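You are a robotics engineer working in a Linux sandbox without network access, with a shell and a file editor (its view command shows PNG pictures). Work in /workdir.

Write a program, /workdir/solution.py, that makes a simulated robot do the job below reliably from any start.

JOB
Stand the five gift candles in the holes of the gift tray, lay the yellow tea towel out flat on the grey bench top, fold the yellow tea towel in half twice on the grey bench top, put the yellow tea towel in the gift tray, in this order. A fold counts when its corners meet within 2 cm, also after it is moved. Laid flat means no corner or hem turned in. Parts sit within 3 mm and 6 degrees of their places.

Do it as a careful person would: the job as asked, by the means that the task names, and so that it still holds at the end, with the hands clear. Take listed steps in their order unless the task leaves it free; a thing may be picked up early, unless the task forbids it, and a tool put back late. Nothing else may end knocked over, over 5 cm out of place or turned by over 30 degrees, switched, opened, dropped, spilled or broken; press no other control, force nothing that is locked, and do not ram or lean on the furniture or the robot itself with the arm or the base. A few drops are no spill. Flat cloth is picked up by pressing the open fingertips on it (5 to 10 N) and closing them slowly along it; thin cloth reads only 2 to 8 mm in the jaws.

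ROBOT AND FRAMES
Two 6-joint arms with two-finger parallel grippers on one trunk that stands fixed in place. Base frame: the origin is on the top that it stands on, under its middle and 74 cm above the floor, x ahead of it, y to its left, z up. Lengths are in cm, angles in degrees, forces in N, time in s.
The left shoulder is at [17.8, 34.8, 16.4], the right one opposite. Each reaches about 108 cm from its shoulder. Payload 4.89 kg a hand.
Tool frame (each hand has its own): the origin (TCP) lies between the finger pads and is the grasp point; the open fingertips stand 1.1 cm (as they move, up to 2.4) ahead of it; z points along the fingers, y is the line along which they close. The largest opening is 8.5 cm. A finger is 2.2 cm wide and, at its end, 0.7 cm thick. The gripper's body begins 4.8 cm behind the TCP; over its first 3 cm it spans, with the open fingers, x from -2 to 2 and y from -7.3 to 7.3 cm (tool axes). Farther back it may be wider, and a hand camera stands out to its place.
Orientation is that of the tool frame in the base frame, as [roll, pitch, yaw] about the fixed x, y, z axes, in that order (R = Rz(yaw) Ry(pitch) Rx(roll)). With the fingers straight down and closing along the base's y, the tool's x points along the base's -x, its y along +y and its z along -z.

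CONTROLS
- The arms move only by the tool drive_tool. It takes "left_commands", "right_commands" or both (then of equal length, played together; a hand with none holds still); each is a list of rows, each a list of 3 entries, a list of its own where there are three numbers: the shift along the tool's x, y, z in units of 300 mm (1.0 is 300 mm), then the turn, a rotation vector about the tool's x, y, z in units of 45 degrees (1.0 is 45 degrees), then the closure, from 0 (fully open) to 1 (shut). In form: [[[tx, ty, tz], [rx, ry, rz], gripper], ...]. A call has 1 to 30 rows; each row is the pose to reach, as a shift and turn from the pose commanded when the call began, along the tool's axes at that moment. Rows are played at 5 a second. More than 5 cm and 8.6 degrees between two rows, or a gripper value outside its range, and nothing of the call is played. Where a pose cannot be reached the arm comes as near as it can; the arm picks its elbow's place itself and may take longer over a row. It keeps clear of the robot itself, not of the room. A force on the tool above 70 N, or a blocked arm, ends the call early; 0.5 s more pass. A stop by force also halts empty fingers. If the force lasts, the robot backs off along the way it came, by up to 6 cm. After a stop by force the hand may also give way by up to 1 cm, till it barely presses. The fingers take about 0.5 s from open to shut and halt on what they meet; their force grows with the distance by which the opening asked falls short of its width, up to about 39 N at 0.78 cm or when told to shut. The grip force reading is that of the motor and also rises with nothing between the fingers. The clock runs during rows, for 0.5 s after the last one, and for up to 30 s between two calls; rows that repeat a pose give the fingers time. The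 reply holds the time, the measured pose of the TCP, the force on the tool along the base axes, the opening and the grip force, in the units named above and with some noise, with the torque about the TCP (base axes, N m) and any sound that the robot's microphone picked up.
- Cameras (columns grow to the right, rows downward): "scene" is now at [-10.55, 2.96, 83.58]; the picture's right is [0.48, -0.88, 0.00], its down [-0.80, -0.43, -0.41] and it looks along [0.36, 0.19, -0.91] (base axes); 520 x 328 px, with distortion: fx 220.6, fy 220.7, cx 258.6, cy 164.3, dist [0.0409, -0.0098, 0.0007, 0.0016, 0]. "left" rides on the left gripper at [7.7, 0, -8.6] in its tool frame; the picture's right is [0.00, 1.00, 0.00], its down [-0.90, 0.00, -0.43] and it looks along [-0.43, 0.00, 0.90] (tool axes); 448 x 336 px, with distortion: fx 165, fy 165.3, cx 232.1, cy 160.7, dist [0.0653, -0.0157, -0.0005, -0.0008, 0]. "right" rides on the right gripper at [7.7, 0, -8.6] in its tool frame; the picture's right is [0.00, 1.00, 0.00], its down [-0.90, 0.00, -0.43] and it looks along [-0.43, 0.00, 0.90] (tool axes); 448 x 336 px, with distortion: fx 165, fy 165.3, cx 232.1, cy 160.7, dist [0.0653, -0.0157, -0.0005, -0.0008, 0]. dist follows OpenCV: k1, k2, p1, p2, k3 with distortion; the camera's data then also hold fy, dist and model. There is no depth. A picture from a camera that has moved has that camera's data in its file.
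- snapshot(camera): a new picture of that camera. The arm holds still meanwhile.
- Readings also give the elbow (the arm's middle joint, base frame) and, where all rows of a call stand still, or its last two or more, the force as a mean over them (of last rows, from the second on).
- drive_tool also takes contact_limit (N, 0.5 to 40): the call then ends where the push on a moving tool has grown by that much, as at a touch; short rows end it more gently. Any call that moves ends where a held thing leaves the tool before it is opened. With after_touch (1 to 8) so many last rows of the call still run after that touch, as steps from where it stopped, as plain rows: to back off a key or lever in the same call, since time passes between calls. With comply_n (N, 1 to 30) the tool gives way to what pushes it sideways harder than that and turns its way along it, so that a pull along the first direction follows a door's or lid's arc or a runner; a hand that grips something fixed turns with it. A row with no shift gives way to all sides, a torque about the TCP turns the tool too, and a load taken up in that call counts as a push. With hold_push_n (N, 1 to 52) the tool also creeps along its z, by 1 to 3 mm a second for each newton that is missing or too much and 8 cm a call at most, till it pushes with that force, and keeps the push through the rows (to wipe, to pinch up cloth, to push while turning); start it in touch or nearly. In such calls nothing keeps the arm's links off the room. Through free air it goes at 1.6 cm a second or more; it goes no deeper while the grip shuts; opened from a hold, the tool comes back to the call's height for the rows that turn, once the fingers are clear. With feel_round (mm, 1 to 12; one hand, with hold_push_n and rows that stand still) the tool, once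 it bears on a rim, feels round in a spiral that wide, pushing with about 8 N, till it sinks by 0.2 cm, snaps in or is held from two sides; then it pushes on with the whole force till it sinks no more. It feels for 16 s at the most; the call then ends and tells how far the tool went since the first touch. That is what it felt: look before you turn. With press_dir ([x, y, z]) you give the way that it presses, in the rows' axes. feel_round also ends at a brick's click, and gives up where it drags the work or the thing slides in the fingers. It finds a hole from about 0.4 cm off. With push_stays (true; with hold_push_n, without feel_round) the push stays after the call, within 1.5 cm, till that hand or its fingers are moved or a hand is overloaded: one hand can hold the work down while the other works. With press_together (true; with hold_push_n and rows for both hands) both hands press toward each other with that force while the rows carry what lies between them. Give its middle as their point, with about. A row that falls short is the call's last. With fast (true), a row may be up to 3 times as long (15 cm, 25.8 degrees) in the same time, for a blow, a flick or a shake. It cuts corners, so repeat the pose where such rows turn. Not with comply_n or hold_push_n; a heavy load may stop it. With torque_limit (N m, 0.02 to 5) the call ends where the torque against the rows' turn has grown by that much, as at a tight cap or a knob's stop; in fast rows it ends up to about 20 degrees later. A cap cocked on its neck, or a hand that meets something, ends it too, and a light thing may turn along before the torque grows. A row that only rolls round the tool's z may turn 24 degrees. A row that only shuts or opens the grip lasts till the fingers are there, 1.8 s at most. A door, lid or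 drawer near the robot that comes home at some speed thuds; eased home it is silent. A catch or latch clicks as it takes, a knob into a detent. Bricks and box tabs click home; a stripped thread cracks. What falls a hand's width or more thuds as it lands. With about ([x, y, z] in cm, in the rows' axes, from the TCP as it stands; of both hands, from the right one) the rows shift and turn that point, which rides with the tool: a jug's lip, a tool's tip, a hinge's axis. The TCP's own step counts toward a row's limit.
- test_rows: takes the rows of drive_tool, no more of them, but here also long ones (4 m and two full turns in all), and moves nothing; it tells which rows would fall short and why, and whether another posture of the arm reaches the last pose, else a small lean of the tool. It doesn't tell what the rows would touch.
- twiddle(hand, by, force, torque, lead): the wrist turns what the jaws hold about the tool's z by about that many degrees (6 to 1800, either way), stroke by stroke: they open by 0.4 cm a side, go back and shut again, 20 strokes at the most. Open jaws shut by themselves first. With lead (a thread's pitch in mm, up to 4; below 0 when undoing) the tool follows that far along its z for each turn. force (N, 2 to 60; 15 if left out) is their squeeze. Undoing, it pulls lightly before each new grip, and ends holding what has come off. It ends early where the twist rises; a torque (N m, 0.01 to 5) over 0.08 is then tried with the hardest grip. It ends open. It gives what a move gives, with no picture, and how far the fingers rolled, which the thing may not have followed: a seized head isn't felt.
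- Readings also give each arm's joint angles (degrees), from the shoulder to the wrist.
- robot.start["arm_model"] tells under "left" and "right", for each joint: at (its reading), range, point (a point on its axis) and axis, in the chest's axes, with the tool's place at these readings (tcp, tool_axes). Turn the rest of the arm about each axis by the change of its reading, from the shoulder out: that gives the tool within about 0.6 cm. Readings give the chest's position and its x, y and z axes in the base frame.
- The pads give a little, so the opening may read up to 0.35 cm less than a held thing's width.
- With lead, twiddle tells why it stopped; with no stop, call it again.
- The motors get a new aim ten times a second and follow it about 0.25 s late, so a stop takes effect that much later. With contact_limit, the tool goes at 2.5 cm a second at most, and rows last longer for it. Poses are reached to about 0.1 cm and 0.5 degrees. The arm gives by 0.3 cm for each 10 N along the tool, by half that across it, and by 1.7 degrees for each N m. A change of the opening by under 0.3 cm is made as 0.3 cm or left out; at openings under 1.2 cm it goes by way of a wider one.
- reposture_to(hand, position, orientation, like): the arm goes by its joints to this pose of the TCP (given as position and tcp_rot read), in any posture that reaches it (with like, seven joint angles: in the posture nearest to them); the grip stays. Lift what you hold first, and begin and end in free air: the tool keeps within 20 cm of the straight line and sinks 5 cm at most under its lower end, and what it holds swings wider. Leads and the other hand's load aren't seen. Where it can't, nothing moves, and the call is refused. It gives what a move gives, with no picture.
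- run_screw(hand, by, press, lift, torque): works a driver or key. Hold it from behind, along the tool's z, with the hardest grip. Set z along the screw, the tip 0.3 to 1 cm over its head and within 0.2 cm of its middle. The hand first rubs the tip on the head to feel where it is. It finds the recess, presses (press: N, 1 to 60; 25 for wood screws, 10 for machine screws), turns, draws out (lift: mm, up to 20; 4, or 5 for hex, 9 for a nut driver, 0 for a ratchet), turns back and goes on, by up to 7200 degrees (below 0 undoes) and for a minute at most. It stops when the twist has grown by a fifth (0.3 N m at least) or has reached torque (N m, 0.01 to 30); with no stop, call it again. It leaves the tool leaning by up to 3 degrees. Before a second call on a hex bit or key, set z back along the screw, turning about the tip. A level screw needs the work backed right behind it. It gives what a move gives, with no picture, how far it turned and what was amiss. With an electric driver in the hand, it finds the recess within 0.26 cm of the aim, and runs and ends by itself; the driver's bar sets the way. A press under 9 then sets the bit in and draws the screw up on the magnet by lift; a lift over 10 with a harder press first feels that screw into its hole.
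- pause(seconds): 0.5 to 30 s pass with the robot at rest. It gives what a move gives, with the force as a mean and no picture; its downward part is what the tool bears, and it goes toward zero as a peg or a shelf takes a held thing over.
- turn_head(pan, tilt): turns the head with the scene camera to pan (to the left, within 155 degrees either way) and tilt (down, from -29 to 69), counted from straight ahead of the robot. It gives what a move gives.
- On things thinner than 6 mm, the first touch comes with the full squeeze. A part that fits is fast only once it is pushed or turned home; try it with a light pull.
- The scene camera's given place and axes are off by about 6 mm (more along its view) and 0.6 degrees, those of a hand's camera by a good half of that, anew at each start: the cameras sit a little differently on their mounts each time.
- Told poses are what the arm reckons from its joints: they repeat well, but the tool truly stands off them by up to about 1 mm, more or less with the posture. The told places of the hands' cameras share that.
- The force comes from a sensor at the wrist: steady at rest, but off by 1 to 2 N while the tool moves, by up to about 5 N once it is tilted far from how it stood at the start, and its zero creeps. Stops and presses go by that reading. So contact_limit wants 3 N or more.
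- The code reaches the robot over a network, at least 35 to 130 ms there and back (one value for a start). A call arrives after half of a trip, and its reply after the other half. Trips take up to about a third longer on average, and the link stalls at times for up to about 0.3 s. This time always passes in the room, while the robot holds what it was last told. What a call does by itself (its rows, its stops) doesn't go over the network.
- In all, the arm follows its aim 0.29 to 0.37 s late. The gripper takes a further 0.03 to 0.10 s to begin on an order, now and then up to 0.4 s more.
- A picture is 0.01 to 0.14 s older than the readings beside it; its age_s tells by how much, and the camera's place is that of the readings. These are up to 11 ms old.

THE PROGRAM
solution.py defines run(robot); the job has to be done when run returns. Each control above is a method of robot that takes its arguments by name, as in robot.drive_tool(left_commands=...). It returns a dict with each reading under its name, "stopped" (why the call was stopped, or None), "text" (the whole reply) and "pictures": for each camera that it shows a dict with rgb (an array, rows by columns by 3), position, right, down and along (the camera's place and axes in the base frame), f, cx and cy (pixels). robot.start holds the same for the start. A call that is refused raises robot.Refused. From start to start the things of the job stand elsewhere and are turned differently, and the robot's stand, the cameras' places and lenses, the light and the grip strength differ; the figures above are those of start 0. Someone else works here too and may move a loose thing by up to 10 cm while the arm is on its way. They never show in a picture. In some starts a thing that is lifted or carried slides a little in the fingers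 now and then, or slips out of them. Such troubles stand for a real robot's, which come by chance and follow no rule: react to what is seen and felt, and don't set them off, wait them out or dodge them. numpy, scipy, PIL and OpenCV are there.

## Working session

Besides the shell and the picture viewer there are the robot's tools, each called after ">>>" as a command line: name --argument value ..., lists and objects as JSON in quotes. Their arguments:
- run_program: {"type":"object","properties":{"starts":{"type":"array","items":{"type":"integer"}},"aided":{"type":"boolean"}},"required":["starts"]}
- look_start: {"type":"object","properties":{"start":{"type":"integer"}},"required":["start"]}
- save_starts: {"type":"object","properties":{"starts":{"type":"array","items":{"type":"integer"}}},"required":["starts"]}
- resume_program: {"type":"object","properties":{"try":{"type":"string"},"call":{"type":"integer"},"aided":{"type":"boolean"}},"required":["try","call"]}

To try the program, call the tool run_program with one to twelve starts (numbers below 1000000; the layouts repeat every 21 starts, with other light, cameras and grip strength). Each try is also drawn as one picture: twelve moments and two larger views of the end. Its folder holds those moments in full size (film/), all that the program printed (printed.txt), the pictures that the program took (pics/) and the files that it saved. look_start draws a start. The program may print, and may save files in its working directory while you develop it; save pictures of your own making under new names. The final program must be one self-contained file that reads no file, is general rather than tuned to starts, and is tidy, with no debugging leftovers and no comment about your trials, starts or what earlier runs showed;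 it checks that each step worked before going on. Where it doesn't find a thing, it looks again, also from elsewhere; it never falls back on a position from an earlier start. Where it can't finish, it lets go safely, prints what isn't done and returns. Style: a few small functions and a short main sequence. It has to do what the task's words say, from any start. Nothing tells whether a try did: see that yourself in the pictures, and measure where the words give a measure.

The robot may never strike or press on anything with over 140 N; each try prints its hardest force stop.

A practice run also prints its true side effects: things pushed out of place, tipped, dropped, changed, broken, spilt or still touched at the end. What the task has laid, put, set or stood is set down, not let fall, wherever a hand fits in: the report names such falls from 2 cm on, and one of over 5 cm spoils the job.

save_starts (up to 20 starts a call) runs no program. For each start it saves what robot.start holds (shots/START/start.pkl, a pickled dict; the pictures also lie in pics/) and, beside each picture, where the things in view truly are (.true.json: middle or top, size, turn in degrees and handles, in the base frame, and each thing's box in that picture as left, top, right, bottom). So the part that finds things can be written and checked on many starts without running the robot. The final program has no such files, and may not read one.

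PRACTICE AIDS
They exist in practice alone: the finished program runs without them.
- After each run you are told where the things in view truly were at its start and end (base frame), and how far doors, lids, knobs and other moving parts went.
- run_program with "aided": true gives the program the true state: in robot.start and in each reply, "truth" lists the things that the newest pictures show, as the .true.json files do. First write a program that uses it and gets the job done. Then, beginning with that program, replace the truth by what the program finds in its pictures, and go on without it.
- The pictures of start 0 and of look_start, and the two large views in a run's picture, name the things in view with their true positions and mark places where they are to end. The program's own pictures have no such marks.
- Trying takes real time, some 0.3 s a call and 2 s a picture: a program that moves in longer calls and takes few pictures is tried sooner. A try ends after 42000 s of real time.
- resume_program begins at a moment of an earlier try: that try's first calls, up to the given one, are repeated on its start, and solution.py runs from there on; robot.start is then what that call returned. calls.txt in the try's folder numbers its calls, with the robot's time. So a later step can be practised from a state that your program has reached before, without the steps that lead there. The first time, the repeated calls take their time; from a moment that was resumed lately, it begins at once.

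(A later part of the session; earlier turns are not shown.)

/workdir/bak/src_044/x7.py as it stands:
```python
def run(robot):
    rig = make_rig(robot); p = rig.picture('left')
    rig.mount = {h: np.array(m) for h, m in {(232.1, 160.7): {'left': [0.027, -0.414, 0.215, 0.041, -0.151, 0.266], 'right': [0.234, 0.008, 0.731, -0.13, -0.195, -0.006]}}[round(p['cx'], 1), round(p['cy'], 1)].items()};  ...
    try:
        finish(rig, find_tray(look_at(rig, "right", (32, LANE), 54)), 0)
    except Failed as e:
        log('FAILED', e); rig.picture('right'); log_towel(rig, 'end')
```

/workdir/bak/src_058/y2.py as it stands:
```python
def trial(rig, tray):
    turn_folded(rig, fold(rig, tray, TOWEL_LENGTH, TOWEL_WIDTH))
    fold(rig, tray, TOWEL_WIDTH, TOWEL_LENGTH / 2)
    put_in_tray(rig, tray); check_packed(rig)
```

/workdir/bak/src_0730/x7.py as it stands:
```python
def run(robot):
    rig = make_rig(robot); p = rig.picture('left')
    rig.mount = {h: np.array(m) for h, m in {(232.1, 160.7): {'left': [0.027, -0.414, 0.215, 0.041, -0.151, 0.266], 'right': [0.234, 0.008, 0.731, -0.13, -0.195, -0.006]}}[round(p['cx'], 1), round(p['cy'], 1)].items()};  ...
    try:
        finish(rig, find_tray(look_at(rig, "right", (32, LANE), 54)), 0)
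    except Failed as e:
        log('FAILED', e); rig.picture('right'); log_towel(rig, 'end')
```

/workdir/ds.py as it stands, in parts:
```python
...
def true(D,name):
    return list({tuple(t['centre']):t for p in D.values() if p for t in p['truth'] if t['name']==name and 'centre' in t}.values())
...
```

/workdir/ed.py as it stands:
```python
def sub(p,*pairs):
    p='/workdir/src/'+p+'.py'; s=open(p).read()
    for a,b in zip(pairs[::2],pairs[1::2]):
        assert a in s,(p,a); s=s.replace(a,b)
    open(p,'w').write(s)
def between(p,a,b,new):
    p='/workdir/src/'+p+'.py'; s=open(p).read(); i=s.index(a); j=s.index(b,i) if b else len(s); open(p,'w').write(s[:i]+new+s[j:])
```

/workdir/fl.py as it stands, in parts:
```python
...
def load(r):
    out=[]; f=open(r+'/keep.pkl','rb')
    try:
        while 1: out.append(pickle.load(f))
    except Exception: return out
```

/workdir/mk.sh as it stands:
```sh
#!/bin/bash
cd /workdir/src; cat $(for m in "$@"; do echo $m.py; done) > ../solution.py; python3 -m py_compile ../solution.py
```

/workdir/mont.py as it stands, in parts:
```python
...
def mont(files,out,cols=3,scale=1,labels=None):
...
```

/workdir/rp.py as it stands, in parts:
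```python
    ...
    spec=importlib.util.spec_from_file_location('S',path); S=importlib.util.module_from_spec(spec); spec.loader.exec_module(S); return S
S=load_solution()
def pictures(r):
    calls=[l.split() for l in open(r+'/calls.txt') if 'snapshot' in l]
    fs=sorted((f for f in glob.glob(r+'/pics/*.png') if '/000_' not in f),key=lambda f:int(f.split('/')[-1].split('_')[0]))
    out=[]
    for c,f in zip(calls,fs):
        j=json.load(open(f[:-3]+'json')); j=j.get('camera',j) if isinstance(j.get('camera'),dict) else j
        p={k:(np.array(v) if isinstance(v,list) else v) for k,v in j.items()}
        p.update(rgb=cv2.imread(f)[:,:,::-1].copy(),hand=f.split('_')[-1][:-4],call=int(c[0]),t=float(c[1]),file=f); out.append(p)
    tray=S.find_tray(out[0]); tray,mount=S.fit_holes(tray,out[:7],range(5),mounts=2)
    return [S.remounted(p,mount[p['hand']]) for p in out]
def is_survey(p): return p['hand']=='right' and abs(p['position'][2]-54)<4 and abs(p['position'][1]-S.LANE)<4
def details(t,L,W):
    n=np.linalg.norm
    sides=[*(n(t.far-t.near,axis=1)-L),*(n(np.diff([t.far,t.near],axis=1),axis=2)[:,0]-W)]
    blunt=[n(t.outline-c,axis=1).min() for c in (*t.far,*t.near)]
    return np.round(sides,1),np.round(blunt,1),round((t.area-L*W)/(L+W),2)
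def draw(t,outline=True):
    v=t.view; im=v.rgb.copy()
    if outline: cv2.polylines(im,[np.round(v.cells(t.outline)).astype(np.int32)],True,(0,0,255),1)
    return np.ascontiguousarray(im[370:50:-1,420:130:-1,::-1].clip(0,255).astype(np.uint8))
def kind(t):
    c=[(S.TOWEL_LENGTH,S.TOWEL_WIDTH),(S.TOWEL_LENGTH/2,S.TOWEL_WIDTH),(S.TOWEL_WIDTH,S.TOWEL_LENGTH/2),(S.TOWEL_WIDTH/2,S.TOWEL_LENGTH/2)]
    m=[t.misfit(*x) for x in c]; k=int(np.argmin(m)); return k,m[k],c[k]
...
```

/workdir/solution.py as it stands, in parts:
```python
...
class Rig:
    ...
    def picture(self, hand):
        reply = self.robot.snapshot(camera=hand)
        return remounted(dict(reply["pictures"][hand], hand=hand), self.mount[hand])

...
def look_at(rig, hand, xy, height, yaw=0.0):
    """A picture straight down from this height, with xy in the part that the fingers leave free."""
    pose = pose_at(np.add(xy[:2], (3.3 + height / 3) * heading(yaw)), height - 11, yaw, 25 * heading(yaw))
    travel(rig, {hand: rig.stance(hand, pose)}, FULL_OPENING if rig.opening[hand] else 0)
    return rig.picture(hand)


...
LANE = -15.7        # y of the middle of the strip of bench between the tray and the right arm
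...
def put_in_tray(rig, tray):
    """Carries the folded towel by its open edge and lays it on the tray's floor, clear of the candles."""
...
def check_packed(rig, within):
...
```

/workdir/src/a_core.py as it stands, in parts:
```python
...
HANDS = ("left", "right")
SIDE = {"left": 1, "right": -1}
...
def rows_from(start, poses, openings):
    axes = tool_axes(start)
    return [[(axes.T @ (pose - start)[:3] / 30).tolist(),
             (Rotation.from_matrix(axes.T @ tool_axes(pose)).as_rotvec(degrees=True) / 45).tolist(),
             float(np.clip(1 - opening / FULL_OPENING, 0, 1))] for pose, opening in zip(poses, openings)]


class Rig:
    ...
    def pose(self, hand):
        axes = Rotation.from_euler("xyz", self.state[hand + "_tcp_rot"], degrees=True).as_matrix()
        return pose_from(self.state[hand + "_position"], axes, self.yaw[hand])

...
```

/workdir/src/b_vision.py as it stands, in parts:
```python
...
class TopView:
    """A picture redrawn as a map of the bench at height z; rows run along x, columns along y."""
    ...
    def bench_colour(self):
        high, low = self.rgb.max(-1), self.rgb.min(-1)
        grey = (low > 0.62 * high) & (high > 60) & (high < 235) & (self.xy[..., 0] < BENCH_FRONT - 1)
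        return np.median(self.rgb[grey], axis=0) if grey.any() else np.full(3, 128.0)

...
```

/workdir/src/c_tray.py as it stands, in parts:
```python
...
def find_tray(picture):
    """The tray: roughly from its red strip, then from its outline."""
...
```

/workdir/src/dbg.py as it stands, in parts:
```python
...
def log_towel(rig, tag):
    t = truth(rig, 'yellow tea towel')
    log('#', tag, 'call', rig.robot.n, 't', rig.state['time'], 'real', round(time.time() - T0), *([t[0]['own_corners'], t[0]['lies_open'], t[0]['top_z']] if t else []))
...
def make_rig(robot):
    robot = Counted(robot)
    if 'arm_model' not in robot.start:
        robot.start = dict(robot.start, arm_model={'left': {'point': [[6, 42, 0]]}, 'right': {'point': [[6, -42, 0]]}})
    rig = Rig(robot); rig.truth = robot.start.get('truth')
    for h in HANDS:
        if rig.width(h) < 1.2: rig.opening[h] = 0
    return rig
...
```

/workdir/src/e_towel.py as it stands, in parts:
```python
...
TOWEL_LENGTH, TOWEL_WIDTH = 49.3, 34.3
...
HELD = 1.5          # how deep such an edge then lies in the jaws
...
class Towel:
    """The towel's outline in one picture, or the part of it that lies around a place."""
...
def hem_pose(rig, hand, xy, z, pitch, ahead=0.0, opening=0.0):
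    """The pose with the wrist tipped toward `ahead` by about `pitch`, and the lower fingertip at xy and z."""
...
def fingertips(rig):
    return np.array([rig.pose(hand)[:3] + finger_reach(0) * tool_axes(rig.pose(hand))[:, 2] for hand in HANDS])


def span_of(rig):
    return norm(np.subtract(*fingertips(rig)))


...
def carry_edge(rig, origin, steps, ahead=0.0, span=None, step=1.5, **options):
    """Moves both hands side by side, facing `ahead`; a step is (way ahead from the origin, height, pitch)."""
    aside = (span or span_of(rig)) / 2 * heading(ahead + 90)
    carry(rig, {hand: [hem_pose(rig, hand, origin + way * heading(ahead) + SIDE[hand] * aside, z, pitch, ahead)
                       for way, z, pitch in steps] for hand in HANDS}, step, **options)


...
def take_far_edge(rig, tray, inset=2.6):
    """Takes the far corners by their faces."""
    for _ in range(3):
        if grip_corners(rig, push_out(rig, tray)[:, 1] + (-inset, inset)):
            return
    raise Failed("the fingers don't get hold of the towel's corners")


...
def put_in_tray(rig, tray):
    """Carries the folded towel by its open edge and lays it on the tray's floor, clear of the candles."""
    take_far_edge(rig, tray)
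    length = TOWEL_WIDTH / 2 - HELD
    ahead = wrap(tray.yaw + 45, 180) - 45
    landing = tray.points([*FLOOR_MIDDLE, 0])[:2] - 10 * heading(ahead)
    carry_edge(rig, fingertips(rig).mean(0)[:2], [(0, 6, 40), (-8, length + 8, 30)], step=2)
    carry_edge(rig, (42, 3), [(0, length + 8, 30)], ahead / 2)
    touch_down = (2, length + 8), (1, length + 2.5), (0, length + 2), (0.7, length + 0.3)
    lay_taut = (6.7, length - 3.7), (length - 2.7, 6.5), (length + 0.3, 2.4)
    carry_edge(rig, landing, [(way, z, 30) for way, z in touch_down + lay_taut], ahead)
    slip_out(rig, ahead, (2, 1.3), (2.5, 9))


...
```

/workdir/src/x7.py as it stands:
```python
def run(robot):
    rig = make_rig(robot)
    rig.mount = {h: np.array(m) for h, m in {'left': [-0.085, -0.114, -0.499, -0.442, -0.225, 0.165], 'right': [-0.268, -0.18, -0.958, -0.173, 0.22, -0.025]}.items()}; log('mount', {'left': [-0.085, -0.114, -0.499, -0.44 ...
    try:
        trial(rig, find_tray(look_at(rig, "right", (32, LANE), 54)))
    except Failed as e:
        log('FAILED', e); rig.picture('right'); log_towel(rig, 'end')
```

View /workdir/v/a.png

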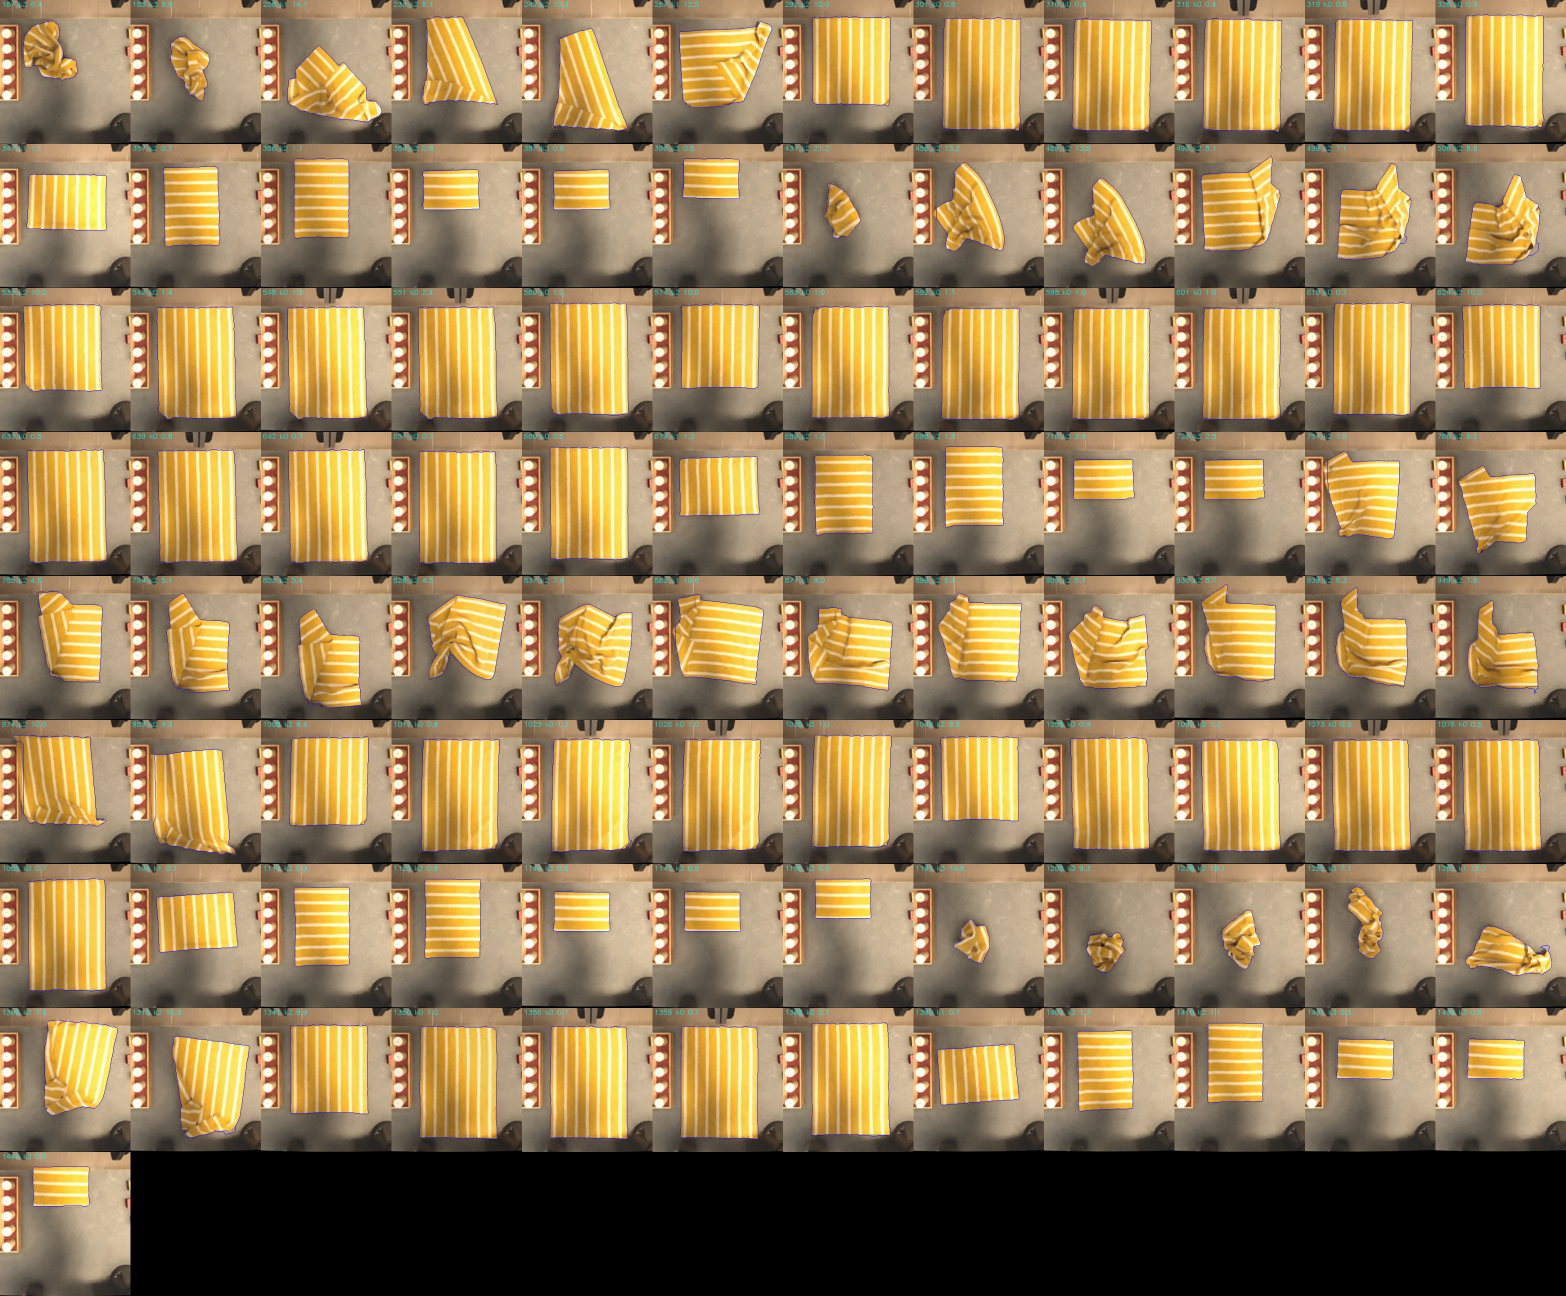

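```bash
cd /workdir && cat > st.py <<'EOF'
"""st.py 'runs glob': the last accepted flat / once folded / twice folded surveys of each run -> v/a.png"""
import sys,glob,numpy as np
from rp import *
from multiprocessing import Pool
def one(r):
    ps=[p for p in pictures(r) if is_survey(p)][-9:]; T=[]
    for p in ps:
        t=S.Towel(p,S.find_tray(p)); T.append((p,t,*kind(t)))
    i=max(k for k,x in enumerate(T) if x[2]==1 and x[3]<3)
    j=min(k for k,x in enumerate(T) if k>i and x[2]==3)
    out=[];txt=r[5:]
    for k in (i-2,i,j):
        p,t,kd,m,c=T[k]; out.append((draw(t,False),f"{r[-3:]}:{p['call']} {m:.1f}")); txt+=f" | {p['call']} k{kd} {m:.2f} area {details(t,*c)[2]}"
    return out,txt
if __name__=='__main__':
    R=Pool(4).map(one,sorted(glob.glob('runs/'+sys.argv[1])))
    for _,t in R: print(t)
    A=[x for o,_ in R for x in o]
    mont([a for a,_ in A],'v/a.png',9,0.65,[b for _,b in A])
EOF
python3 st.py '059*'; sed -n 394,432p runs/059_start211/calls.txt | tr '\n' ';'; cat mkx.py; cat src/y1.py src/y2.py; nproc
```

```text
059_start200 | 324 k0 0.85 area 0.0 | 352 k1 0.91 area 0.15 | 389 k3 0.48 area 0.46
059_start201 | 413 k0 0.84 area 0.28 | 444 k1 0.93 area 0.2 | 482 k3 0.55 area 0.5
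059_start202 | 269 k0 0.65 area 0.12 | 297 k1 0.89 area 0.33 | 334 k3 0.57 area 0.44
059_start203 | 367 k0 0.57 area -0.01 | 395 k1 0.53 area 0.26 | 435 k3 0.63 area 0.52
059_start204 | 272 k0 0.58 area 0.03 | 300 k1 0.70 area 0.2 | 340 k3 0.55 area 0.35
059_start205 | 225 k0 0.90 area 0.32 | 256 k1 0.76 area 0.24 | 293 k3 0.68 area 0.58
059_start206 | 1027 k0 0.87 area 0.29 | 1055 k1 1.15 area 0.3 | 1092 k3 0.65 area 0.45
059_start207 | 228 k0 0.70 area 0.1 | 257 k1 0.77 area 0.24 | 296 k3 0.56 area 0.45
059_start208 | 325 k0 0.74 area 0.23 | 353 k1 0.90 area 0.3 | 390 k3 0.59 area 0.43
059_start209 | 261 k0 0.47 area 0.2 | 289 k1 0.46 area 0.23 | 326 k3 0.43 area 0.4
059_start210 | 256 k0 0.46 area 0.22 | 284 k1 0.51 area 0.48 | 321 k3 0.76 area 0.47
059_start211 | 1359 k0 0.70 area 0.1 | 1390 k1 0.69 area 0.3 | 1431 k3 0.53 area 0.49
394 1020.3 s drive_tool;395 1023.5 s drive_tool;396 1023.5 s snapshot;397 1029.7 s drive_tool;398 1033.5 s drive_tool;399 1037.0 s drive_tool;400 1038.8 s drive_tool;401 1042.2 s drive_tool;402 1045.9 s drive_tool;403 1052.5 s drive_tool;404 1053.5 s drive_tool;405 1055.0 s drive_tool;406 1056.4 s drive_tool;407 1057.5 s drive_tool;408 1059.3 s drive_tool;409 1060.8 s drive_tool;410 1067.5 s drive_tool;411 1069.1 s drive_tool;412 1070.2 s drive_tool;413 1072.0 s drive_tool;414 1078.5 s drive_tool;415 1081.1 s drive_tool;416 1081.2 s snapshot;417 1085.2 s drive_tool;418 1086.8 s drive_tool;419 1089.1 s drive_tool;420 1093.0 s drive_tool;421 1094.0 s drive_tool;422 1098.7 s drive_tool;423 1100.0 s drive_tool;424 1101.6 s drive_tool;425 1108.3 s drive_tool;426 1110.5 s drive_tool;427 1112.7 s drive_tool;428 1116.8 s drive_tool;429 1118.3 s drive_tool;430 1121.9 s drive_tool;431 1122.0 s snapshot;432 1126.0 s drive_tool;"""Builds a resume experiment: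 mkx.py module run ; the module defines trial(rig, tray)."""
import sys,os
mt=[l for l in open(f'runs/{sys.argv[2]}/log.txt') if l.startswith('mount')][0][6:].strip()
open('src/x7.py','w').write(f'''def run(robot):
    rig = make_rig(robot)
    rig.mount = {{h: np.array(m) for h, m in {mt}.items()}}; log('mount', {mt})
    try:
        trial(rig, find_tray(look_at(rig, "right", (32, LANE), 54)))
    except Failed as e:
        log('FAILED', e); rig.picture('right'); log_towel(rig, 'end')
''')
os.system(f'./mk.sh a_core dbg b_vision c_tray d_candle d_handle d_room e_towel f_main {sys.argv[1]} x7')
def trial(rig, tray):
    ys = push_out(rig, tray, TOWEL_LENGTH)[:, 1] + (-2.6, 2.6)
    def poses(*places, opening=7):
        return {hand: [hem_pose(rig, hand, (BENCH_FRONT + out, y), z, 58, 0, opening) for out, z in places] for hand, y in zip(HANDS, ys)}
    def see(tag): rig.picture('left'); log_towel(rig, tag)
    rig.move(poses((2, 9), (5.5, 2), (5.5, -3.3)), 7, settle=2); see('out'); rig.picture('right')
    rig.move(poses((1.5, -3.3), (1.1, -2), (1.4, -0.4), (1.3, 0.5)), step=0.6); see('low')
    rig.move(poses((1.1, 0.7), opening=1.4), 1.4, least=8); see('1.4')
    rig.move(poses((0.6, 1.5), opening=1.4), step=0.3); see('up')
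    rig.move(poses((0.5, 1.5), opening=0), 0, least=4, settle=1); see('shut')
    log("widths", [rig.width(hand) for hand in HANDS])
    carry_edge(rig, (BENCH_FRONT, ys.mean()), [(1.5, 6, 40), (4.5, 30, 0)], step=1.5)
def trial(rig, tray):
    turn_folded(rig, fold(rig, tray, TOWEL_LENGTH, TOWEL_WIDTH, 1.6))
    fold(rig, tray, TOWEL_WIDTH, TOWEL_LENGTH / 2, 1)
    put_in_tray(rig, tray); check_packed(rig, 1.1)
2
```

View /workdir/v/a.png

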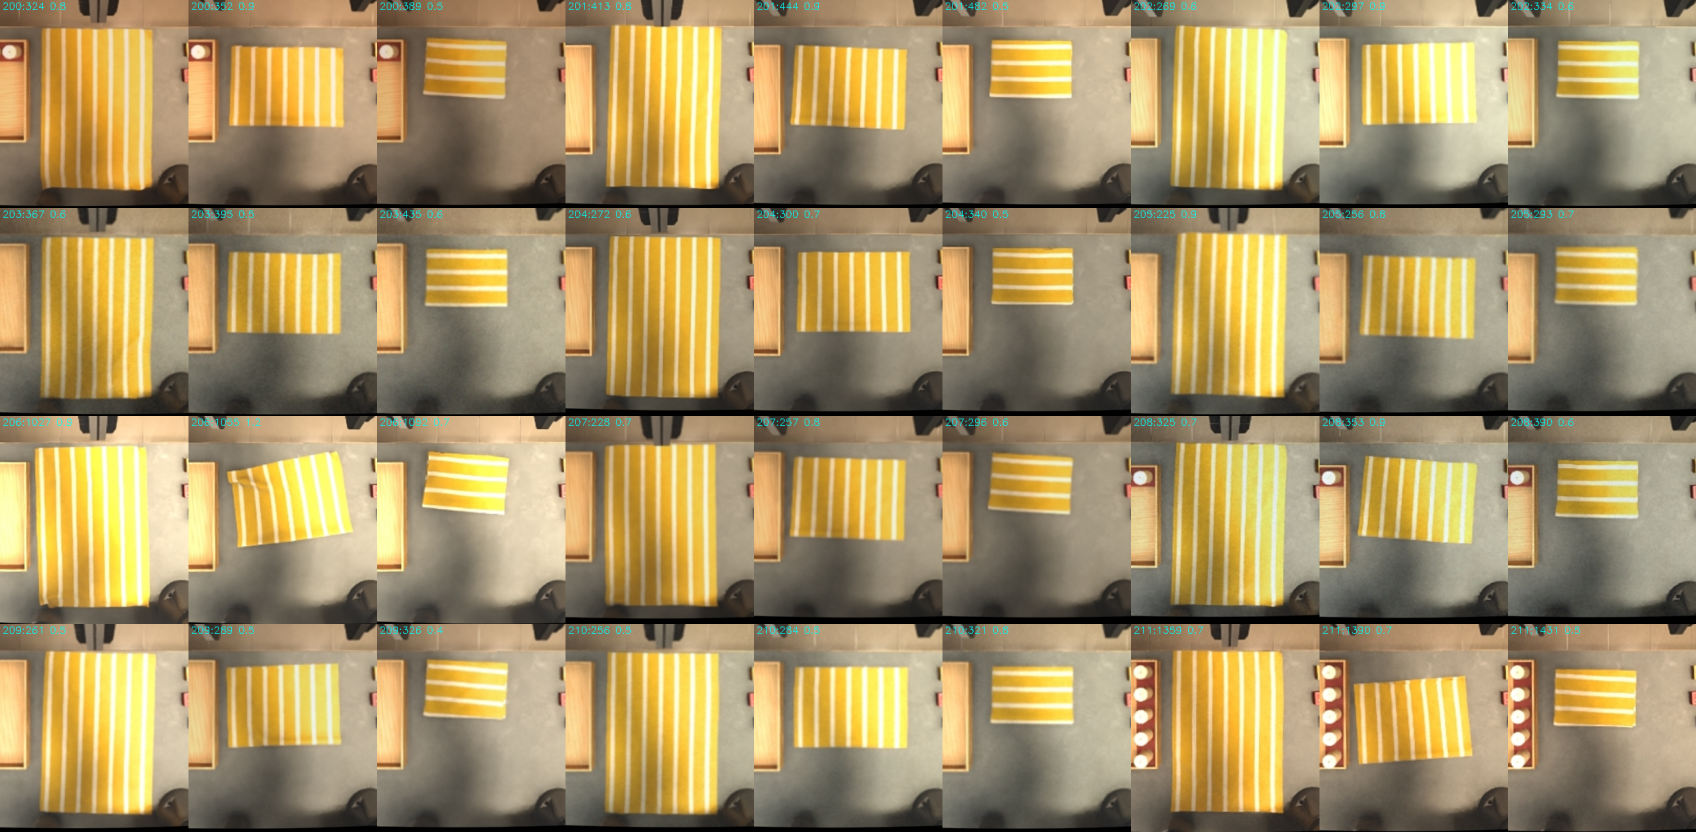

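```bash
cd /workdir && cp solution.py bak/final_059.py && sed -i "s#^S=load_solution()#import os\nS=load_solution(os.environ.get('SOL','bak/final_059.py'))#" rp.py && cat > mkx.py <<'EOF'
"""Builds a resume experiment: mkx.py module run ; the module defines trial(rig, tray)."""
import sys,os
r=f'runs/{sys.argv[2]}'
if os.path.exists(r+'/log.txt'): mt=[l for l in open(r+'/log.txt') if l.startswith('mount')][0][6:].strip()
else:
    import rp; rp.pictures(r); mt=str({h:m.round(3).tolist() for h,m in rp.MOUNT.items()})
open('src/x7.py','w').write(f'''def run(robot):
    rig = make_rig(robot)
    rig.mount = {{h: np.array(m) for h, m in {mt}.items()}}; log('mount', {mt})
    try:
        trial(rig, find_tray(look_at(rig, "right", (32, LANE), 54)))
    except Failed as e:
        log('FAILED', e); log(rig.state['text']); rig.picture('right'); log_towel(rig, 'end')
''')
os.system(f'./mk.sh a_core dbg b_vision c_tray d_candle d_handle d_room e_towel f_main {sys.argv[1]} x7')
EOF
sed -i 's/^    return \[S.remounted(p,mount/    MOUNT.update(mount)\n&/; s/^def pictures(r):/MOUNT={}\n&/' rp.py
cat > src/y3.py <<'EOF'
def trial(rig, tray):
    log('tray', tray.middle, tray.yaw)
    put_in_tray(rig, tray); check_packed(rig, 1.1)
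EOF
python3 mkx.py y3 059_start211; tail -8 solution.py
```

```text
    put_in_tray(rig, tray); check_packed(rig, 1.1)
def run(robot):
    rig = make_rig(robot)
    rig.mount = {h: np.array(m) for h, m in {'left': [-0.05, 0.637, 0.325, 0.149, 0.049, 0.132], 'right': [0.289, -0.145, 0.037, 0.238, 0.095, -0.095]}.items()}; log('mount', {'left': [-0.05, 0.637, 0.325, 0.149, 0.049, 0.132], 'right': [0.289, -0.145, 0.037, 0.238, 0.095, -0.095]})
    try:
        trial(rig, find_tray(look_at(rig, "right", (32, LANE), 54)))
    except Failed as e:
        log('FAILED', e); log(rig.state['text']); rig.picture('right'); log_towel(rig, 'end')
```

>>> resume_program --try "059_start211" --call 384 --aided true

```text
start 211: the program ran to its end; ended at 1053 s after 25 calls; force stops 0; side effects: gs towel is still touched; picture: runs/060_start211/film.png
truly, at the start (base frame, cm): gift tray middle [35.3, 21.2, 1.5], turned -86.0 degrees; gift candle middle [49.9, 48.5, 3.5], turned 97.0 degrees; gift candle middle [43.1, 47.7, 3.5], turned 97.0 degrees; gift candle middle [36.4, 46.8, 3.5], turned 97.0 degrees; gift candle middle [29.6, 46.0, 3.5], turned 97.0 degrees; gift candle middle [23.9, 46.5, 3.5], turned 119.0 degrees; yellow tea towel middle [39.0, -8.9, 2.1], its own corners [[28.8, -15.9, 0.1], [33.8, -7.3, 0.1], [34.6, -0.3, 0.9], [53.5, -11.9, 0.1]], 24% lying open; grey bench top top [15.7, -10.4, 0.0], turned -90.0 degrees; gift tray top [35.1, 24.1, 0.5], turned -86.0 degrees; green t-shirt middle [15.7, 69.3, 3.6], its own corners (two of the hem, then the upper outer ends) [[23.6, 69.0, 0.3], [16.1, 67.1, 0.2], [13.8, 79.3, 0.1], [21.6, 62.2, 0.3]], the middle of its top edge [6.3, 74.6, 0.2], 18% lying open; candle board middle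 [36.4, 46.8, 0.5], turned 97.0 degrees
truly, at the end (base frame, cm): gift tray middle [37.0, 20.0, 1.5], turned -90.0 degrees; gift candle middle [37.0, 8.4, 3.1], turned -27.0 degrees; gift candle middle [43.2, 8.4, 3.1], turned -15.0 degrees; gift candle middle [30.8, 8.4, 3.1], turned -15.0 degrees; gift candle middle [24.6, 8.5, 3.1], turned 106.0 degrees; gift candle middle [49.4, 8.5, 3.1], turned -104.0 degrees; yellow tea towel middle [36.5, 31.4, 16.5], its own corners [[24.6, 30.2, 24.3], [25.3, 30.7, 24.4], [25.1, 30.3, 24.9], [24.4, 30.5, 24.1]], 6% lying open; grey bench top top [15.7, -10.4, 0.0], turned -90.0 degrees; gift tray top [37.0, 22.9, 0.5], turned -90.0 degrees; candle board middle [36.4, 46.8, 0.5], turned 97.0 degrees
truly, parts that move: green mailer right lid wing turns from 90 (shut) to 0 (open) degrees: 0 at the start, 0 to 0 on the way, 0 at the end; green mailer right inner wall turns from 90 (shut) to 0 (open) degrees: 0 at the start, 0 to 0 on the way, 0 at the end; green mailer right wall top turns from 90 (shut) to 0 (open) degrees: 0 at the start, 0 to 0 on the way, 0 at the end; green mailer right outer wall turns from 90 (shut) to 0 (open) degrees: -0 at the start, -0 to -0 on the way, -0 at the end
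```

```bash
cd /workdir && tail -42 runs/060_start211/log.txt | cut -c1-420
```

```text
   . 16 t=1034.7 right [ 55.84 -21.89   4.27  57.9   -0.16  89.96] F [0.2, 0.6, -2.3] w 7.17 0.1
# low call 17 t 1034.7 real 1699 [[56.9, -24.6, 0.5], [56.5, -24.1, 1.4], [57.1, -24.2, 1.3], [56.3, -24.7, 0.5]] 0.25 2.0
   . 18 t=1038.3 left [ 57.38  -2.36   3.32  58.3   -0.09 -89.73] F [2.4, 0.4, 0.5] w 1.43 0.0
   . 18 t=1038.3 right [ 57.31 -21.83   3.42  58.3    0.    90.  ] F [0.4, 0.9, -2.5] w 1.37 0.1
   . 19 t=1040.2 left [ 57.56  -2.43   2.7   58.1    0.13 -90.11] F [1.9, 1.0, 1.2] w 0.45 20.6
   . 19 t=1040.2 right [ 57.68 -21.79   2.77  57.7    0.16  90.04] F [-0.1, 0.4, -1.4] w 0.45 13.9
# shut call 20 t 1040.2 real 1725 [[56.5, -24.5, 1.8], [56.3, -23.9, 2.1], [56.8, -24.0, 2.3], [56.1, -24.6, 1.6]] 0.25 2.6
widths [0.45, 0.45]
   . 21 t=1043.6 left [ 48.82  -2.44  25.78  29.9    0.02 -90.35] F [0.9, 0.7, -0.3] w 0.45 20.8
   . 21 t=1043.6 right [ 48.84 -21.87  25.75  30.3   -0.09  90.03] F [-0.3, 0.7, -1.6] w 0.45 13.8
   . 22 t=1047.3 left [  49.66    9.11   25.76   21.51  -21.34 -134.57] F [0.3, -0.7, -0.4] w 0.45 21.1
   . 22 t=1047.3 right [ 35.96  -4.76  25.62  21.39 -20.89  45.47] F [1.0, -0.8, -1.4] w 0.45 13.5
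# carry call 23 t 1047.3 real 1763 [[33.7, -6.3, 24.2], [33.9, -5.6, 24.3], [34.0, -6.0, 24.8], [33.4, -6.2, 24.0]] 0.07 24.8
depth [] [0.9 0.8 1.4 0.6]
   . 24 t=1053.0 left [  46.73   29.41   25.68    0.47  -29.8  -179.1 ] F [-0.4, -0.9, -0.9] w 0.45 20.7
   . 24 t=1053.0 right [ 27.3   29.74  25.77  -0.31 -30.     0.21] F [0.3, -0.6, -0.9] w 0.45 13.8
   !! left hand out of reach, approached as far as the arm can: row 24 (row 24: the arm would meet the other arm; short by 0.3 cm and 1.0 degrees)
FAILED a pose is out of reach
time: 1053.0
left_position: [46.73, 29.41, 25.68]
left_tcp_rot: [-150.2, 0.0, 0.9]
left_wrist_force: [-0.4, -0.9, -0.9]
left_torque: [0.18, -0.06, 0.02]
left_width: 0.45
left_grip_force: 20.7
left_joint angles: [14.8, -2.4, 0.0, 108.2, 97.0, 118.6, -162.1]
left_elbow: [4.1, 41.8, 58.9]
left hand out of reach, approached as far as the arm can: row 24 (row 24: the arm would meet the other arm; short by 0.3 cm and 1.0 degrees)
right_position: [27.3, 29.74, 25.77]
right_tcp_rot: [150.0, 0.4, -179.9]
right_wrist_force: [0.3, -0.6, -0.9]
right_torque: [0.12, 0.01, 0.01]
right_width: 0.45
right_grip_force: 13.8
right_joint angles: [58.2, 22.2, 0.0, 87.9, 136.3, 75.0, 61.5]
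right_elbow: [13.9, -28.0, 55.8]
left joints allow a turn about the tool's z of: [10.0, -330.0]
right joints allow a turn about the tool's z of: [110.0, -230.0]
chest position: [0.01, 0.01, 16.4]
chest axes: [[1.0, 0.0, 0.0], [0.0, 1.0, 0.0], [0.0, 0.0, 1.0]]
head pan, tilt: [36.2, 65.5]
# end call 25 t 1053.0 real 1790 [[24.6, 30.2, 24.3], [25.3, 30.7, 24.4], [25.1, 30.3, 24.9], [24.4, 30.5, 24.1]] 0.06 24.9
```

```bash
cd /workdir && cat > src/y4.py <<'EOF'
def probe(rig, poses):
    cmds = {}
    for hand in HANDS:
        a = rig.pose(hand); pts = np.linspace(a, poses[hand], 13)[1:]
        cmds[hand + '_commands'] = rows_from(a, pts, [0] * 12)
    return rig.robot.test_rows(**cmds)['text']
def trial(rig, tray):
    take_far_edge(rig, tray)
    length = TOWEL_WIDTH / 2 - HELD
    carry_edge(rig, fingertips(rig).mean(0)[:2], [(0, 6, 40), (-8, length + 8, 30)], step=2)
    carry_edge(rig, (42, 3), [(0, length + 8, 30)], -45)
    carry_edge(rig, (37, 15), [(0, length + 8, 30)], -90)
    span = span_of(rig); first = True
    for x in (34, 37):
      for pl, pr in itertools.product((10, 30, 45, 60), (10, 30, 45, 60)):
        out = []
        for y, z in ((36, 23.6), (33, 23.6), (30, 23.6), (36, 17), (33, 17), (26, 12), (20, 6.5), (17, 2.4)):
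            try:
                poses = {hand: hem_pose(rig, hand, (x + SIDE[hand] * span / 2, y), z, p, -90) for hand, p in zip(HANDS, (pl, pr))}
                t = probe(rig, poses)
                if first: log(t); first = False
                out.append('M' if 'other arm' in t else 'x' if 'short' in t and 'row 12' in t else '.')
            except Failed: out.append('F')
        log('probe', x, pl, pr, ' '.join(out))
EOF
python3 mkx.py y4 059_start211; python3 - <<'EOF'
import json,glob
for s in range(21):
    f=glob.glob(f'/workdir/shots/{s}/**/*scene.true.json',recursive=True)
    j=json.load(open(f[0])); j=j if isinstance(j,list) else j.get('things',j)
    print(s,[(t['centre'][:2],t['yaw']) for t in j if t['name']=='gift tray' and 'centre' in t],end='; ')
EOF
```

```text
0 [([33.3, 18.9], 99.0)]; 1 [([35.3, 21.2], -86.0)]; 2 [([30.7, 19.1], -105.0)]; 3 [([29.6, 10.3], 60.0)]; 4 [([29.8, 16.3], 108.0)]; 5 [([33.3, 17.2], -178.0)]; 6 [([37.3, 15.5], 95.0)]; 7 [([30.9, 15.0], 129.0)]; 8 [([32.8, 16.5], 13.0)]; 9 [([33.4, 17.9], 13.0)]; 10 [([26.8, 16.3], 12.0)]; 11 [([35.2, 17.5], 10.0)]; 12 [([31.1, 16.7], 110.0)]; 13 [([33.1, 18.2], 107.0)]; 14 [([34.6, 19.3], 88.0)]; 15 [([32.8, 16.5], 78.0)]; 16 [([29.6, 17.6], 80.0)]; 17 [([30.2, 19.7], 101.0)]; 18 [([34.8, 15.4], 89.0)]; 19 [([26.0, 16.8], 15.0)]; 20 [([33.9, 19.5], 89.0)]; 
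```

>>> resume_program --try "059_start211" --call 384 --aided true

```text
start 211: the program ran to its end; ended at 1073 s after 281 calls; force stops 0; side effects: gs towel is still touched; picture: runs/061_start211/film.png
truly, at the start (base frame, cm): gift tray middle [35.3, 21.2, 1.5], turned -86.0 degrees; gift candle middle [49.9, 48.5, 3.5], turned 97.0 degrees; gift candle middle [43.1, 47.7, 3.5], turned 97.0 degrees; gift candle middle [36.4, 46.8, 3.5], turned 97.0 degrees; gift candle middle [29.6, 46.0, 3.5], turned 97.0 degrees; gift candle middle [23.9, 46.5, 3.5], turned 119.0 degrees; yellow tea towel middle [39.0, -8.9, 2.1], its own corners [[28.8, -15.9, 0.1], [33.8, -7.3, 0.1], [34.6, -0.3, 0.9], [53.5, -11.9, 0.1]], 24% lying open; grey bench top top [15.7, -10.4, 0.0], turned -90.0 degrees; gift tray top [35.1, 24.1, 0.5], turned -86.0 degrees; green t-shirt middle [15.7, 69.3, 3.6], its own corners (two of the hem, then the upper outer ends) [[23.6, 69.0, 0.3], [16.1, 67.1, 0.2], [13.8, 79.3, 0.1], [21.6, 62.2, 0.3]], the middle of its top edge [6.3, 74.6, 0.2], 18% lying open; candle board middle [36.4, 46.8, 0.5], turned 97.0 degrees
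truly, at the end (base frame, cm): gift tray middle [37.0, 20.0, 1.5], turned -90.0 degrees; gift candle middle [37.0, 8.4, 3.1], turned -27.0 degrees; gift candle middle [43.2, 8.4, 3.1], turned -15.0 degrees; gift candle middle [30.8, 8.4, 3.1], turned -15.0 degrees; gift candle middle [24.6, 8.5, 3.1], turned 106.0 degrees; gift candle middle [49.4, 8.5, 3.1], turned -104.0 degrees; yellow tea towel middle [36.7, 15.8, 16.7], its own corners [[24.8, 14.4, 24.6], [25.5, 14.7, 24.7], [25.4, 14.3, 25.1], [24.8, 14.6, 24.3]], 7% lying open; grey bench top top [15.7, -10.4, 0.0], turned -90.0 degrees; gift tray top [37.0, 22.9, 0.5], turned -90.0 degrees; candle board middle [36.4, 46.8, 0.5], turned 97.0 degrees
truly, parts that move: green mailer right inner wall turns from 90 (shut) to 0 (open) degrees: 0 at the start, 0 to 0 on the way, 0 at the end; green mailer right wall top turns from 90 (shut) to 0 (open) degrees: 0 at the start, 0 to 0 on the way, 0 at the end; green mailer right outer wall turns from 90 (shut) to 0 (open) degrees: -0 at the start, -0 to -0 on the way, -0 at the end
```

```bash
cd /workdir && grep -v '^   \. ' runs/061_start211/log.txt | tail -42 | cut -c1-420
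```

```text
  area 440 [57.64  0.17] [ 57.57 -24.67] [40.23  0.45] [ 39.77 -24.59]
# low call 17 t 1034.7 real 64 [[57.0, -24.7, 0.8], [56.6, -24.2, 1.6], [57.2, -24.3, 1.6], [56.4, -24.8, 0.7]] 0.25 2.0
# shut call 20 t 1040.1 real 89 [[56.6, -24.6, 1.9], [56.4, -24.1, 2.3], [57.0, -24.2, 2.5], [56.3, -24.8, 1.8]] 0.25 2.8
widths [0.45, 0.48]
# carry call 23 t 1047.3 real 126 [[33.9, -6.2, 24.4], [34.0, -5.5, 24.5], [34.3, -5.8, 24.9], [33.6, -6.1, 24.2]] 0.08 24.9
depth [] [1.1 1.  1.5 0.8]
# carry call 25 t 1051.0 real 145 [[24.8, 14.4, 24.6], [25.5, 14.7, 24.7], [25.4, 14.3, 25.1], [24.8, 14.6, 24.3]] 0.07 25.1
depth [] [1.1 1.  1.6 0.7]
left hand would fall short: row 11 (row 11: the arm would meet the other arm; short by 1.0 cm and 0.0 degrees; another posture of the arm reaches the last pose)
right hand would fall short: row 9, 10 (row 9: the arm would meet the other arm; short by 1.1 cm and 1.0 degrees; no clear posture reaches the last pose from here; it does with the tool turned by [30.0, 0.0, 0.0] degrees about the base axes)
probe 34 10 10 M M M M M M . .
probe 34 10 30 M M . M M . . .
probe 34 10 45 . . . . . . . .
probe 34 10 60 . . . . . . . .
probe 34 30 10 M M M M M M . .
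probe 34 30 30 M M . M M . . .
probe 34 30 45 . . . . . . . .
probe 34 30 60 . . . . . . . .
probe 34 45 10 M M M M M M M M
probe 34 45 30 . . . . . . . .
probe 34 45 45 . . . . . . . .
probe 34 45 60 . . . . . . . .
probe 34 60 10 M M M M M M . M
probe 34 60 30 M M M M M . . .
probe 34 60 45 . . . . . . . .
probe 34 60 60 . . . . . . . .
probe 37 10 10 M M M M M M . .
probe 37 10 30 M M . M M . . .
probe 37 10 45 . . . . . . . .
probe 37 10 60 . . . . . . . .
probe 37 30 10 M M M M M M . .
probe 37 30 30 M M M M M . . .
probe 37 30 45 . . . . . . . .
probe 37 30 60 . . . . . . . .
probe 37 45 10 M M M M M M M M
probe 37 45 30 . . . . . . . .
probe 37 45 45 . . . . . . . .
probe 37 45 60 . . . . . . . .
probe 37 60 10 M M M M M M M M
probe 37 60 30 M M M M M . . .
probe 37 60 45 . . . . . . . .
probe 37 60 60 . . . . . . . .
```

```bash
cd /workdir && PYTHONPATH=/workdir python3 - <<'EOF'
from ed import *
sub('src/e_towel.py','''    carry_edge(rig, (42, 3), [(0, length + 8, 30)], ahead / 2)
    touch_down = (2, length + 8), (1, length + 2.5), (0, length + 2), (0.7, length + 0.3)
    lay_taut = (6.7, length - 3.7), (length - 2.7, 6.5), (length + 0.3, 2.4)
    carry_edge(rig, landing, [(way, z, 30) for way, z in touch_down + lay_taut], ahead)
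''','''    carry_edge(rig, (42, 3), [(0, length + 8, 30)], ahead / 2)
    touch_down = (2.3, length + 8, 45), (1.3, length + 2.2, 45), (0.3, length + 1.7, 45), (1, length, 45)
    lay_taut = (6.7, length - 3.7, 38), (length - 2.7, 6.5, 30), (length + 0.3, 2.4, 30)
    carry_edge(rig, landing, touch_down + lay_taut, ahead)
''')
EOF
python3 mkx.py y3 059_start211
python3 - <<'EOF'
from rp import *
P={p['call']:p for p in pictures('runs/059_start206')}
for c in (612,475,1092):
    v=S.TopView(P[c],0.2); print(c,v.bench_colour())
    row=int((48+10)*5) if c!=1092 else None
    if row:
        for y in np.arange(-28,-40,-0.6): print(round(y,1),v.rgb[row,int((y+70)*5)].round().astype(int).tolist(),end=' ')
    else:
        for x in np.arange(40,30,-0.6): print(round(x,1),v.rgb[int((x+10)*5),int((-22+70)*5)].round().astype(int).tolist(),end=' ')
    print()
EOF
```

```text
612 [145.90576 135.26465 114.40918]
-28.0 [251, 251, 144] -28.6 [255, 255, 222] -29.2 [255, 255, 248] -29.8 [251, 251, 171] -30.4 [254, 254, 129] -31.0 [255, 255, 124] -31.6 [254, 253, 134] -32.2 [255, 253, 184] -32.8 [255, 245, 205] -33.4 [255, 245, 208] -34.0 [255, 245, 209] -34.6 [255, 244, 208] -35.2 [255, 243, 206] -35.8 [255, 243, 206] -36.4 [255, 245, 209] -37.0 [255, 246, 210] -37.6 [255, 247, 210] -38.2 [255, 245, 209] -38.8 [255, 246, 208] -39.4 [255, 244, 206] 
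475 [150.53369  139.64209  118.157715]
-28.0 [254, 254, 131] -28.6 [254, 255, 132] -29.2 [255, 255, 137] -29.8 [252, 253, 198] -30.4 [255, 255, 248] -31.0 [255, 255, 231] -31.6 [252, 252, 163] -32.2 [255, 255, 141] -32.8 [255, 255, 137] -33.4 [252, 253, 155] -34.0 [255, 254, 200] -34.6 [254, 253, 213] -35.2 [255, 252, 214] -35.8 [255, 253, 213] -36.4 [255, 254, 216] -37.0 [255, 255, 217] -37.6 [255, 254, 217] -38.2 [255, 253, 215] -38.8 [255, 254, 216] -39.4 [255, 254, 215] 
1092 [148.82764 138.81006 119.22363]
40.0 [255, 255, 238] 39.4 [255, 255, 234] 38.8 [252, 252, 146] 38.2 [255, 255, 100] 37.6 [255, 255, 99] 37.0 [255, 255, 97] 36.4 [255, 255, 97] 35.8 [253, 253, 112] 35.2 [255, 255, 192] 34.6 [255, 255, 245] 34.0 [199, 188, 166] 33.4 [213, 198, 169] 32.8 [218, 202, 173] 32.2 [219, 203, 173] 31.6 [219, 204, 174] 31.0 [218, 203, 173] 30.4 [218, 202, 173] Traceback (most recent call last):
  File "<stdin>", line 2, in <module>
  File "/workdir/ed.py", line 2, in sub
    p='/workdir/src/'+p+'.py'; s=open(p).read()
                                 ~~~~^^^
FileNotFoundError: [Errno 2] No such file or directory: '/workdir/src/src/e_towel.py.py'
```

>>> resume_program --try "059_start211" --call 384 --aided true

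```text
start 211: the program ran to its end; ended at 1073 s after 35 calls; force stops 0; side effects: none; picture: runs/062_start211/film.png
truly, at the start (base frame, cm): gift tray middle [35.3, 21.2, 1.5], turned -86.0 degrees; gift candle middle [49.9, 48.5, 3.5], turned 97.0 degrees; gift candle middle [43.1, 47.7, 3.5], turned 97.0 degrees; gift candle middle [36.4, 46.8, 3.5], turned 97.0 degrees; gift candle middle [29.6, 46.0, 3.5], turned 97.0 degrees; gift candle middle [23.9, 46.5, 3.5], turned 119.0 degrees; yellow tea towel middle [39.0, -8.9, 2.1], its own corners [[28.8, -15.9, 0.1], [33.8, -7.3, 0.1], [34.6, -0.3, 0.9], [53.5, -11.9, 0.1]], 24% lying open; grey bench top top [15.7, -10.4, 0.0], turned -90.0 degrees; gift tray top [35.1, 24.1, 0.5], turned -86.0 degrees; green t-shirt middle [15.7, 69.3, 3.6], its own corners (two of the hem, then the upper outer ends) [[23.6, 69.0, 0.3], [16.1, 67.1, 0.2], [13.8, 79.3, 0.1], [21.6, 62.2, 0.3]], the middle of its top edge [6.3, 74.6, 0.2], 18% lying open; candle board middle [36.4, 46.8, 0.5], turned 97.0 degrees
truly, at the end (base frame, cm): gift tray middle [37.0, 19.8, 1.5], turned -90.0 degrees; gift candle middle [37.0, 8.2, 3.1], turned -27.0 degrees; gift candle middle [43.2, 8.2, 3.1], turned -15.0 degrees; gift candle middle [30.8, 8.2, 3.1], turned -15.0 degrees; gift candle middle [24.6, 8.2, 3.1], turned 104.0 degrees; gift candle middle [49.4, 8.2, 3.1], turned -102.0 degrees; yellow tea towel middle [36.4, 22.8, 0.9], its own corners [[24.5, 14.3, 0.6], [25.1, 15.3, 1.7], [25.0, 14.4, 1.7], [24.4, 14.8, 0.8]], 25% lying open; grey bench top top [15.7, -10.4, 0.0], turned -90.0 degrees; gift tray top [37.0, 22.7, 0.5], turned -90.0 degrees; tealight pack middle [49.2, -46.8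, 1.0], turned 93.0 degrees; birthday candle pack middle [41.4, -46.8, 0.9], turned 93.0 degrees; green mailer right inner wall middle [39.5, -58.6, 0.2], turned to 0.0 degrees (shut 90.0, open 0.0); green mailer right wall top middle [39.5, -62.1, 0.2], turned to 0.0 degrees (shut 90.0, open 0.0); matchbox middle [33.8, -46.8, 0.8], turned 93.0 degrees; green mailer right front ear middle [48.6, -66.7, 0.2], turned to -0.0 degrees (shut 90.0, open 0.0); green mailer right outer wall middle [39.5, -65.7, 0.2], turned to -0.0 degrees (shut 90.0, open 0.0)
truly, parts that move: green mailer right inner wall turns from 90 (shut) to 0 (open) degrees: 0 at the start, 0 to 0 on the way, 0 at the end; green mailer right wall top turns from 90 (shut) to 0 (open) degrees: 0 at the start, 0 to 0 on the way, 0 at the end; green mailer right outer wall turns from 90 (shut) to 0 (open) degrees: -0 at the start, -0 to -0 on the way, -0 at the end; green mailer right back ear turns from 90 (shut) to 0 (open) degrees: 0 at the start, 0 to 0 on the way, 0 at the end; green mailer right lid wing turns from 90 (shut) to 0 (open) degrees: 0 at the start, 0 to 0 on the way, 0 at the end; green mailer right front ear turns from 90 (shut) to 0 (open) degrees: -0 at the start, -0 to -0 on the way, -0 at the end
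```

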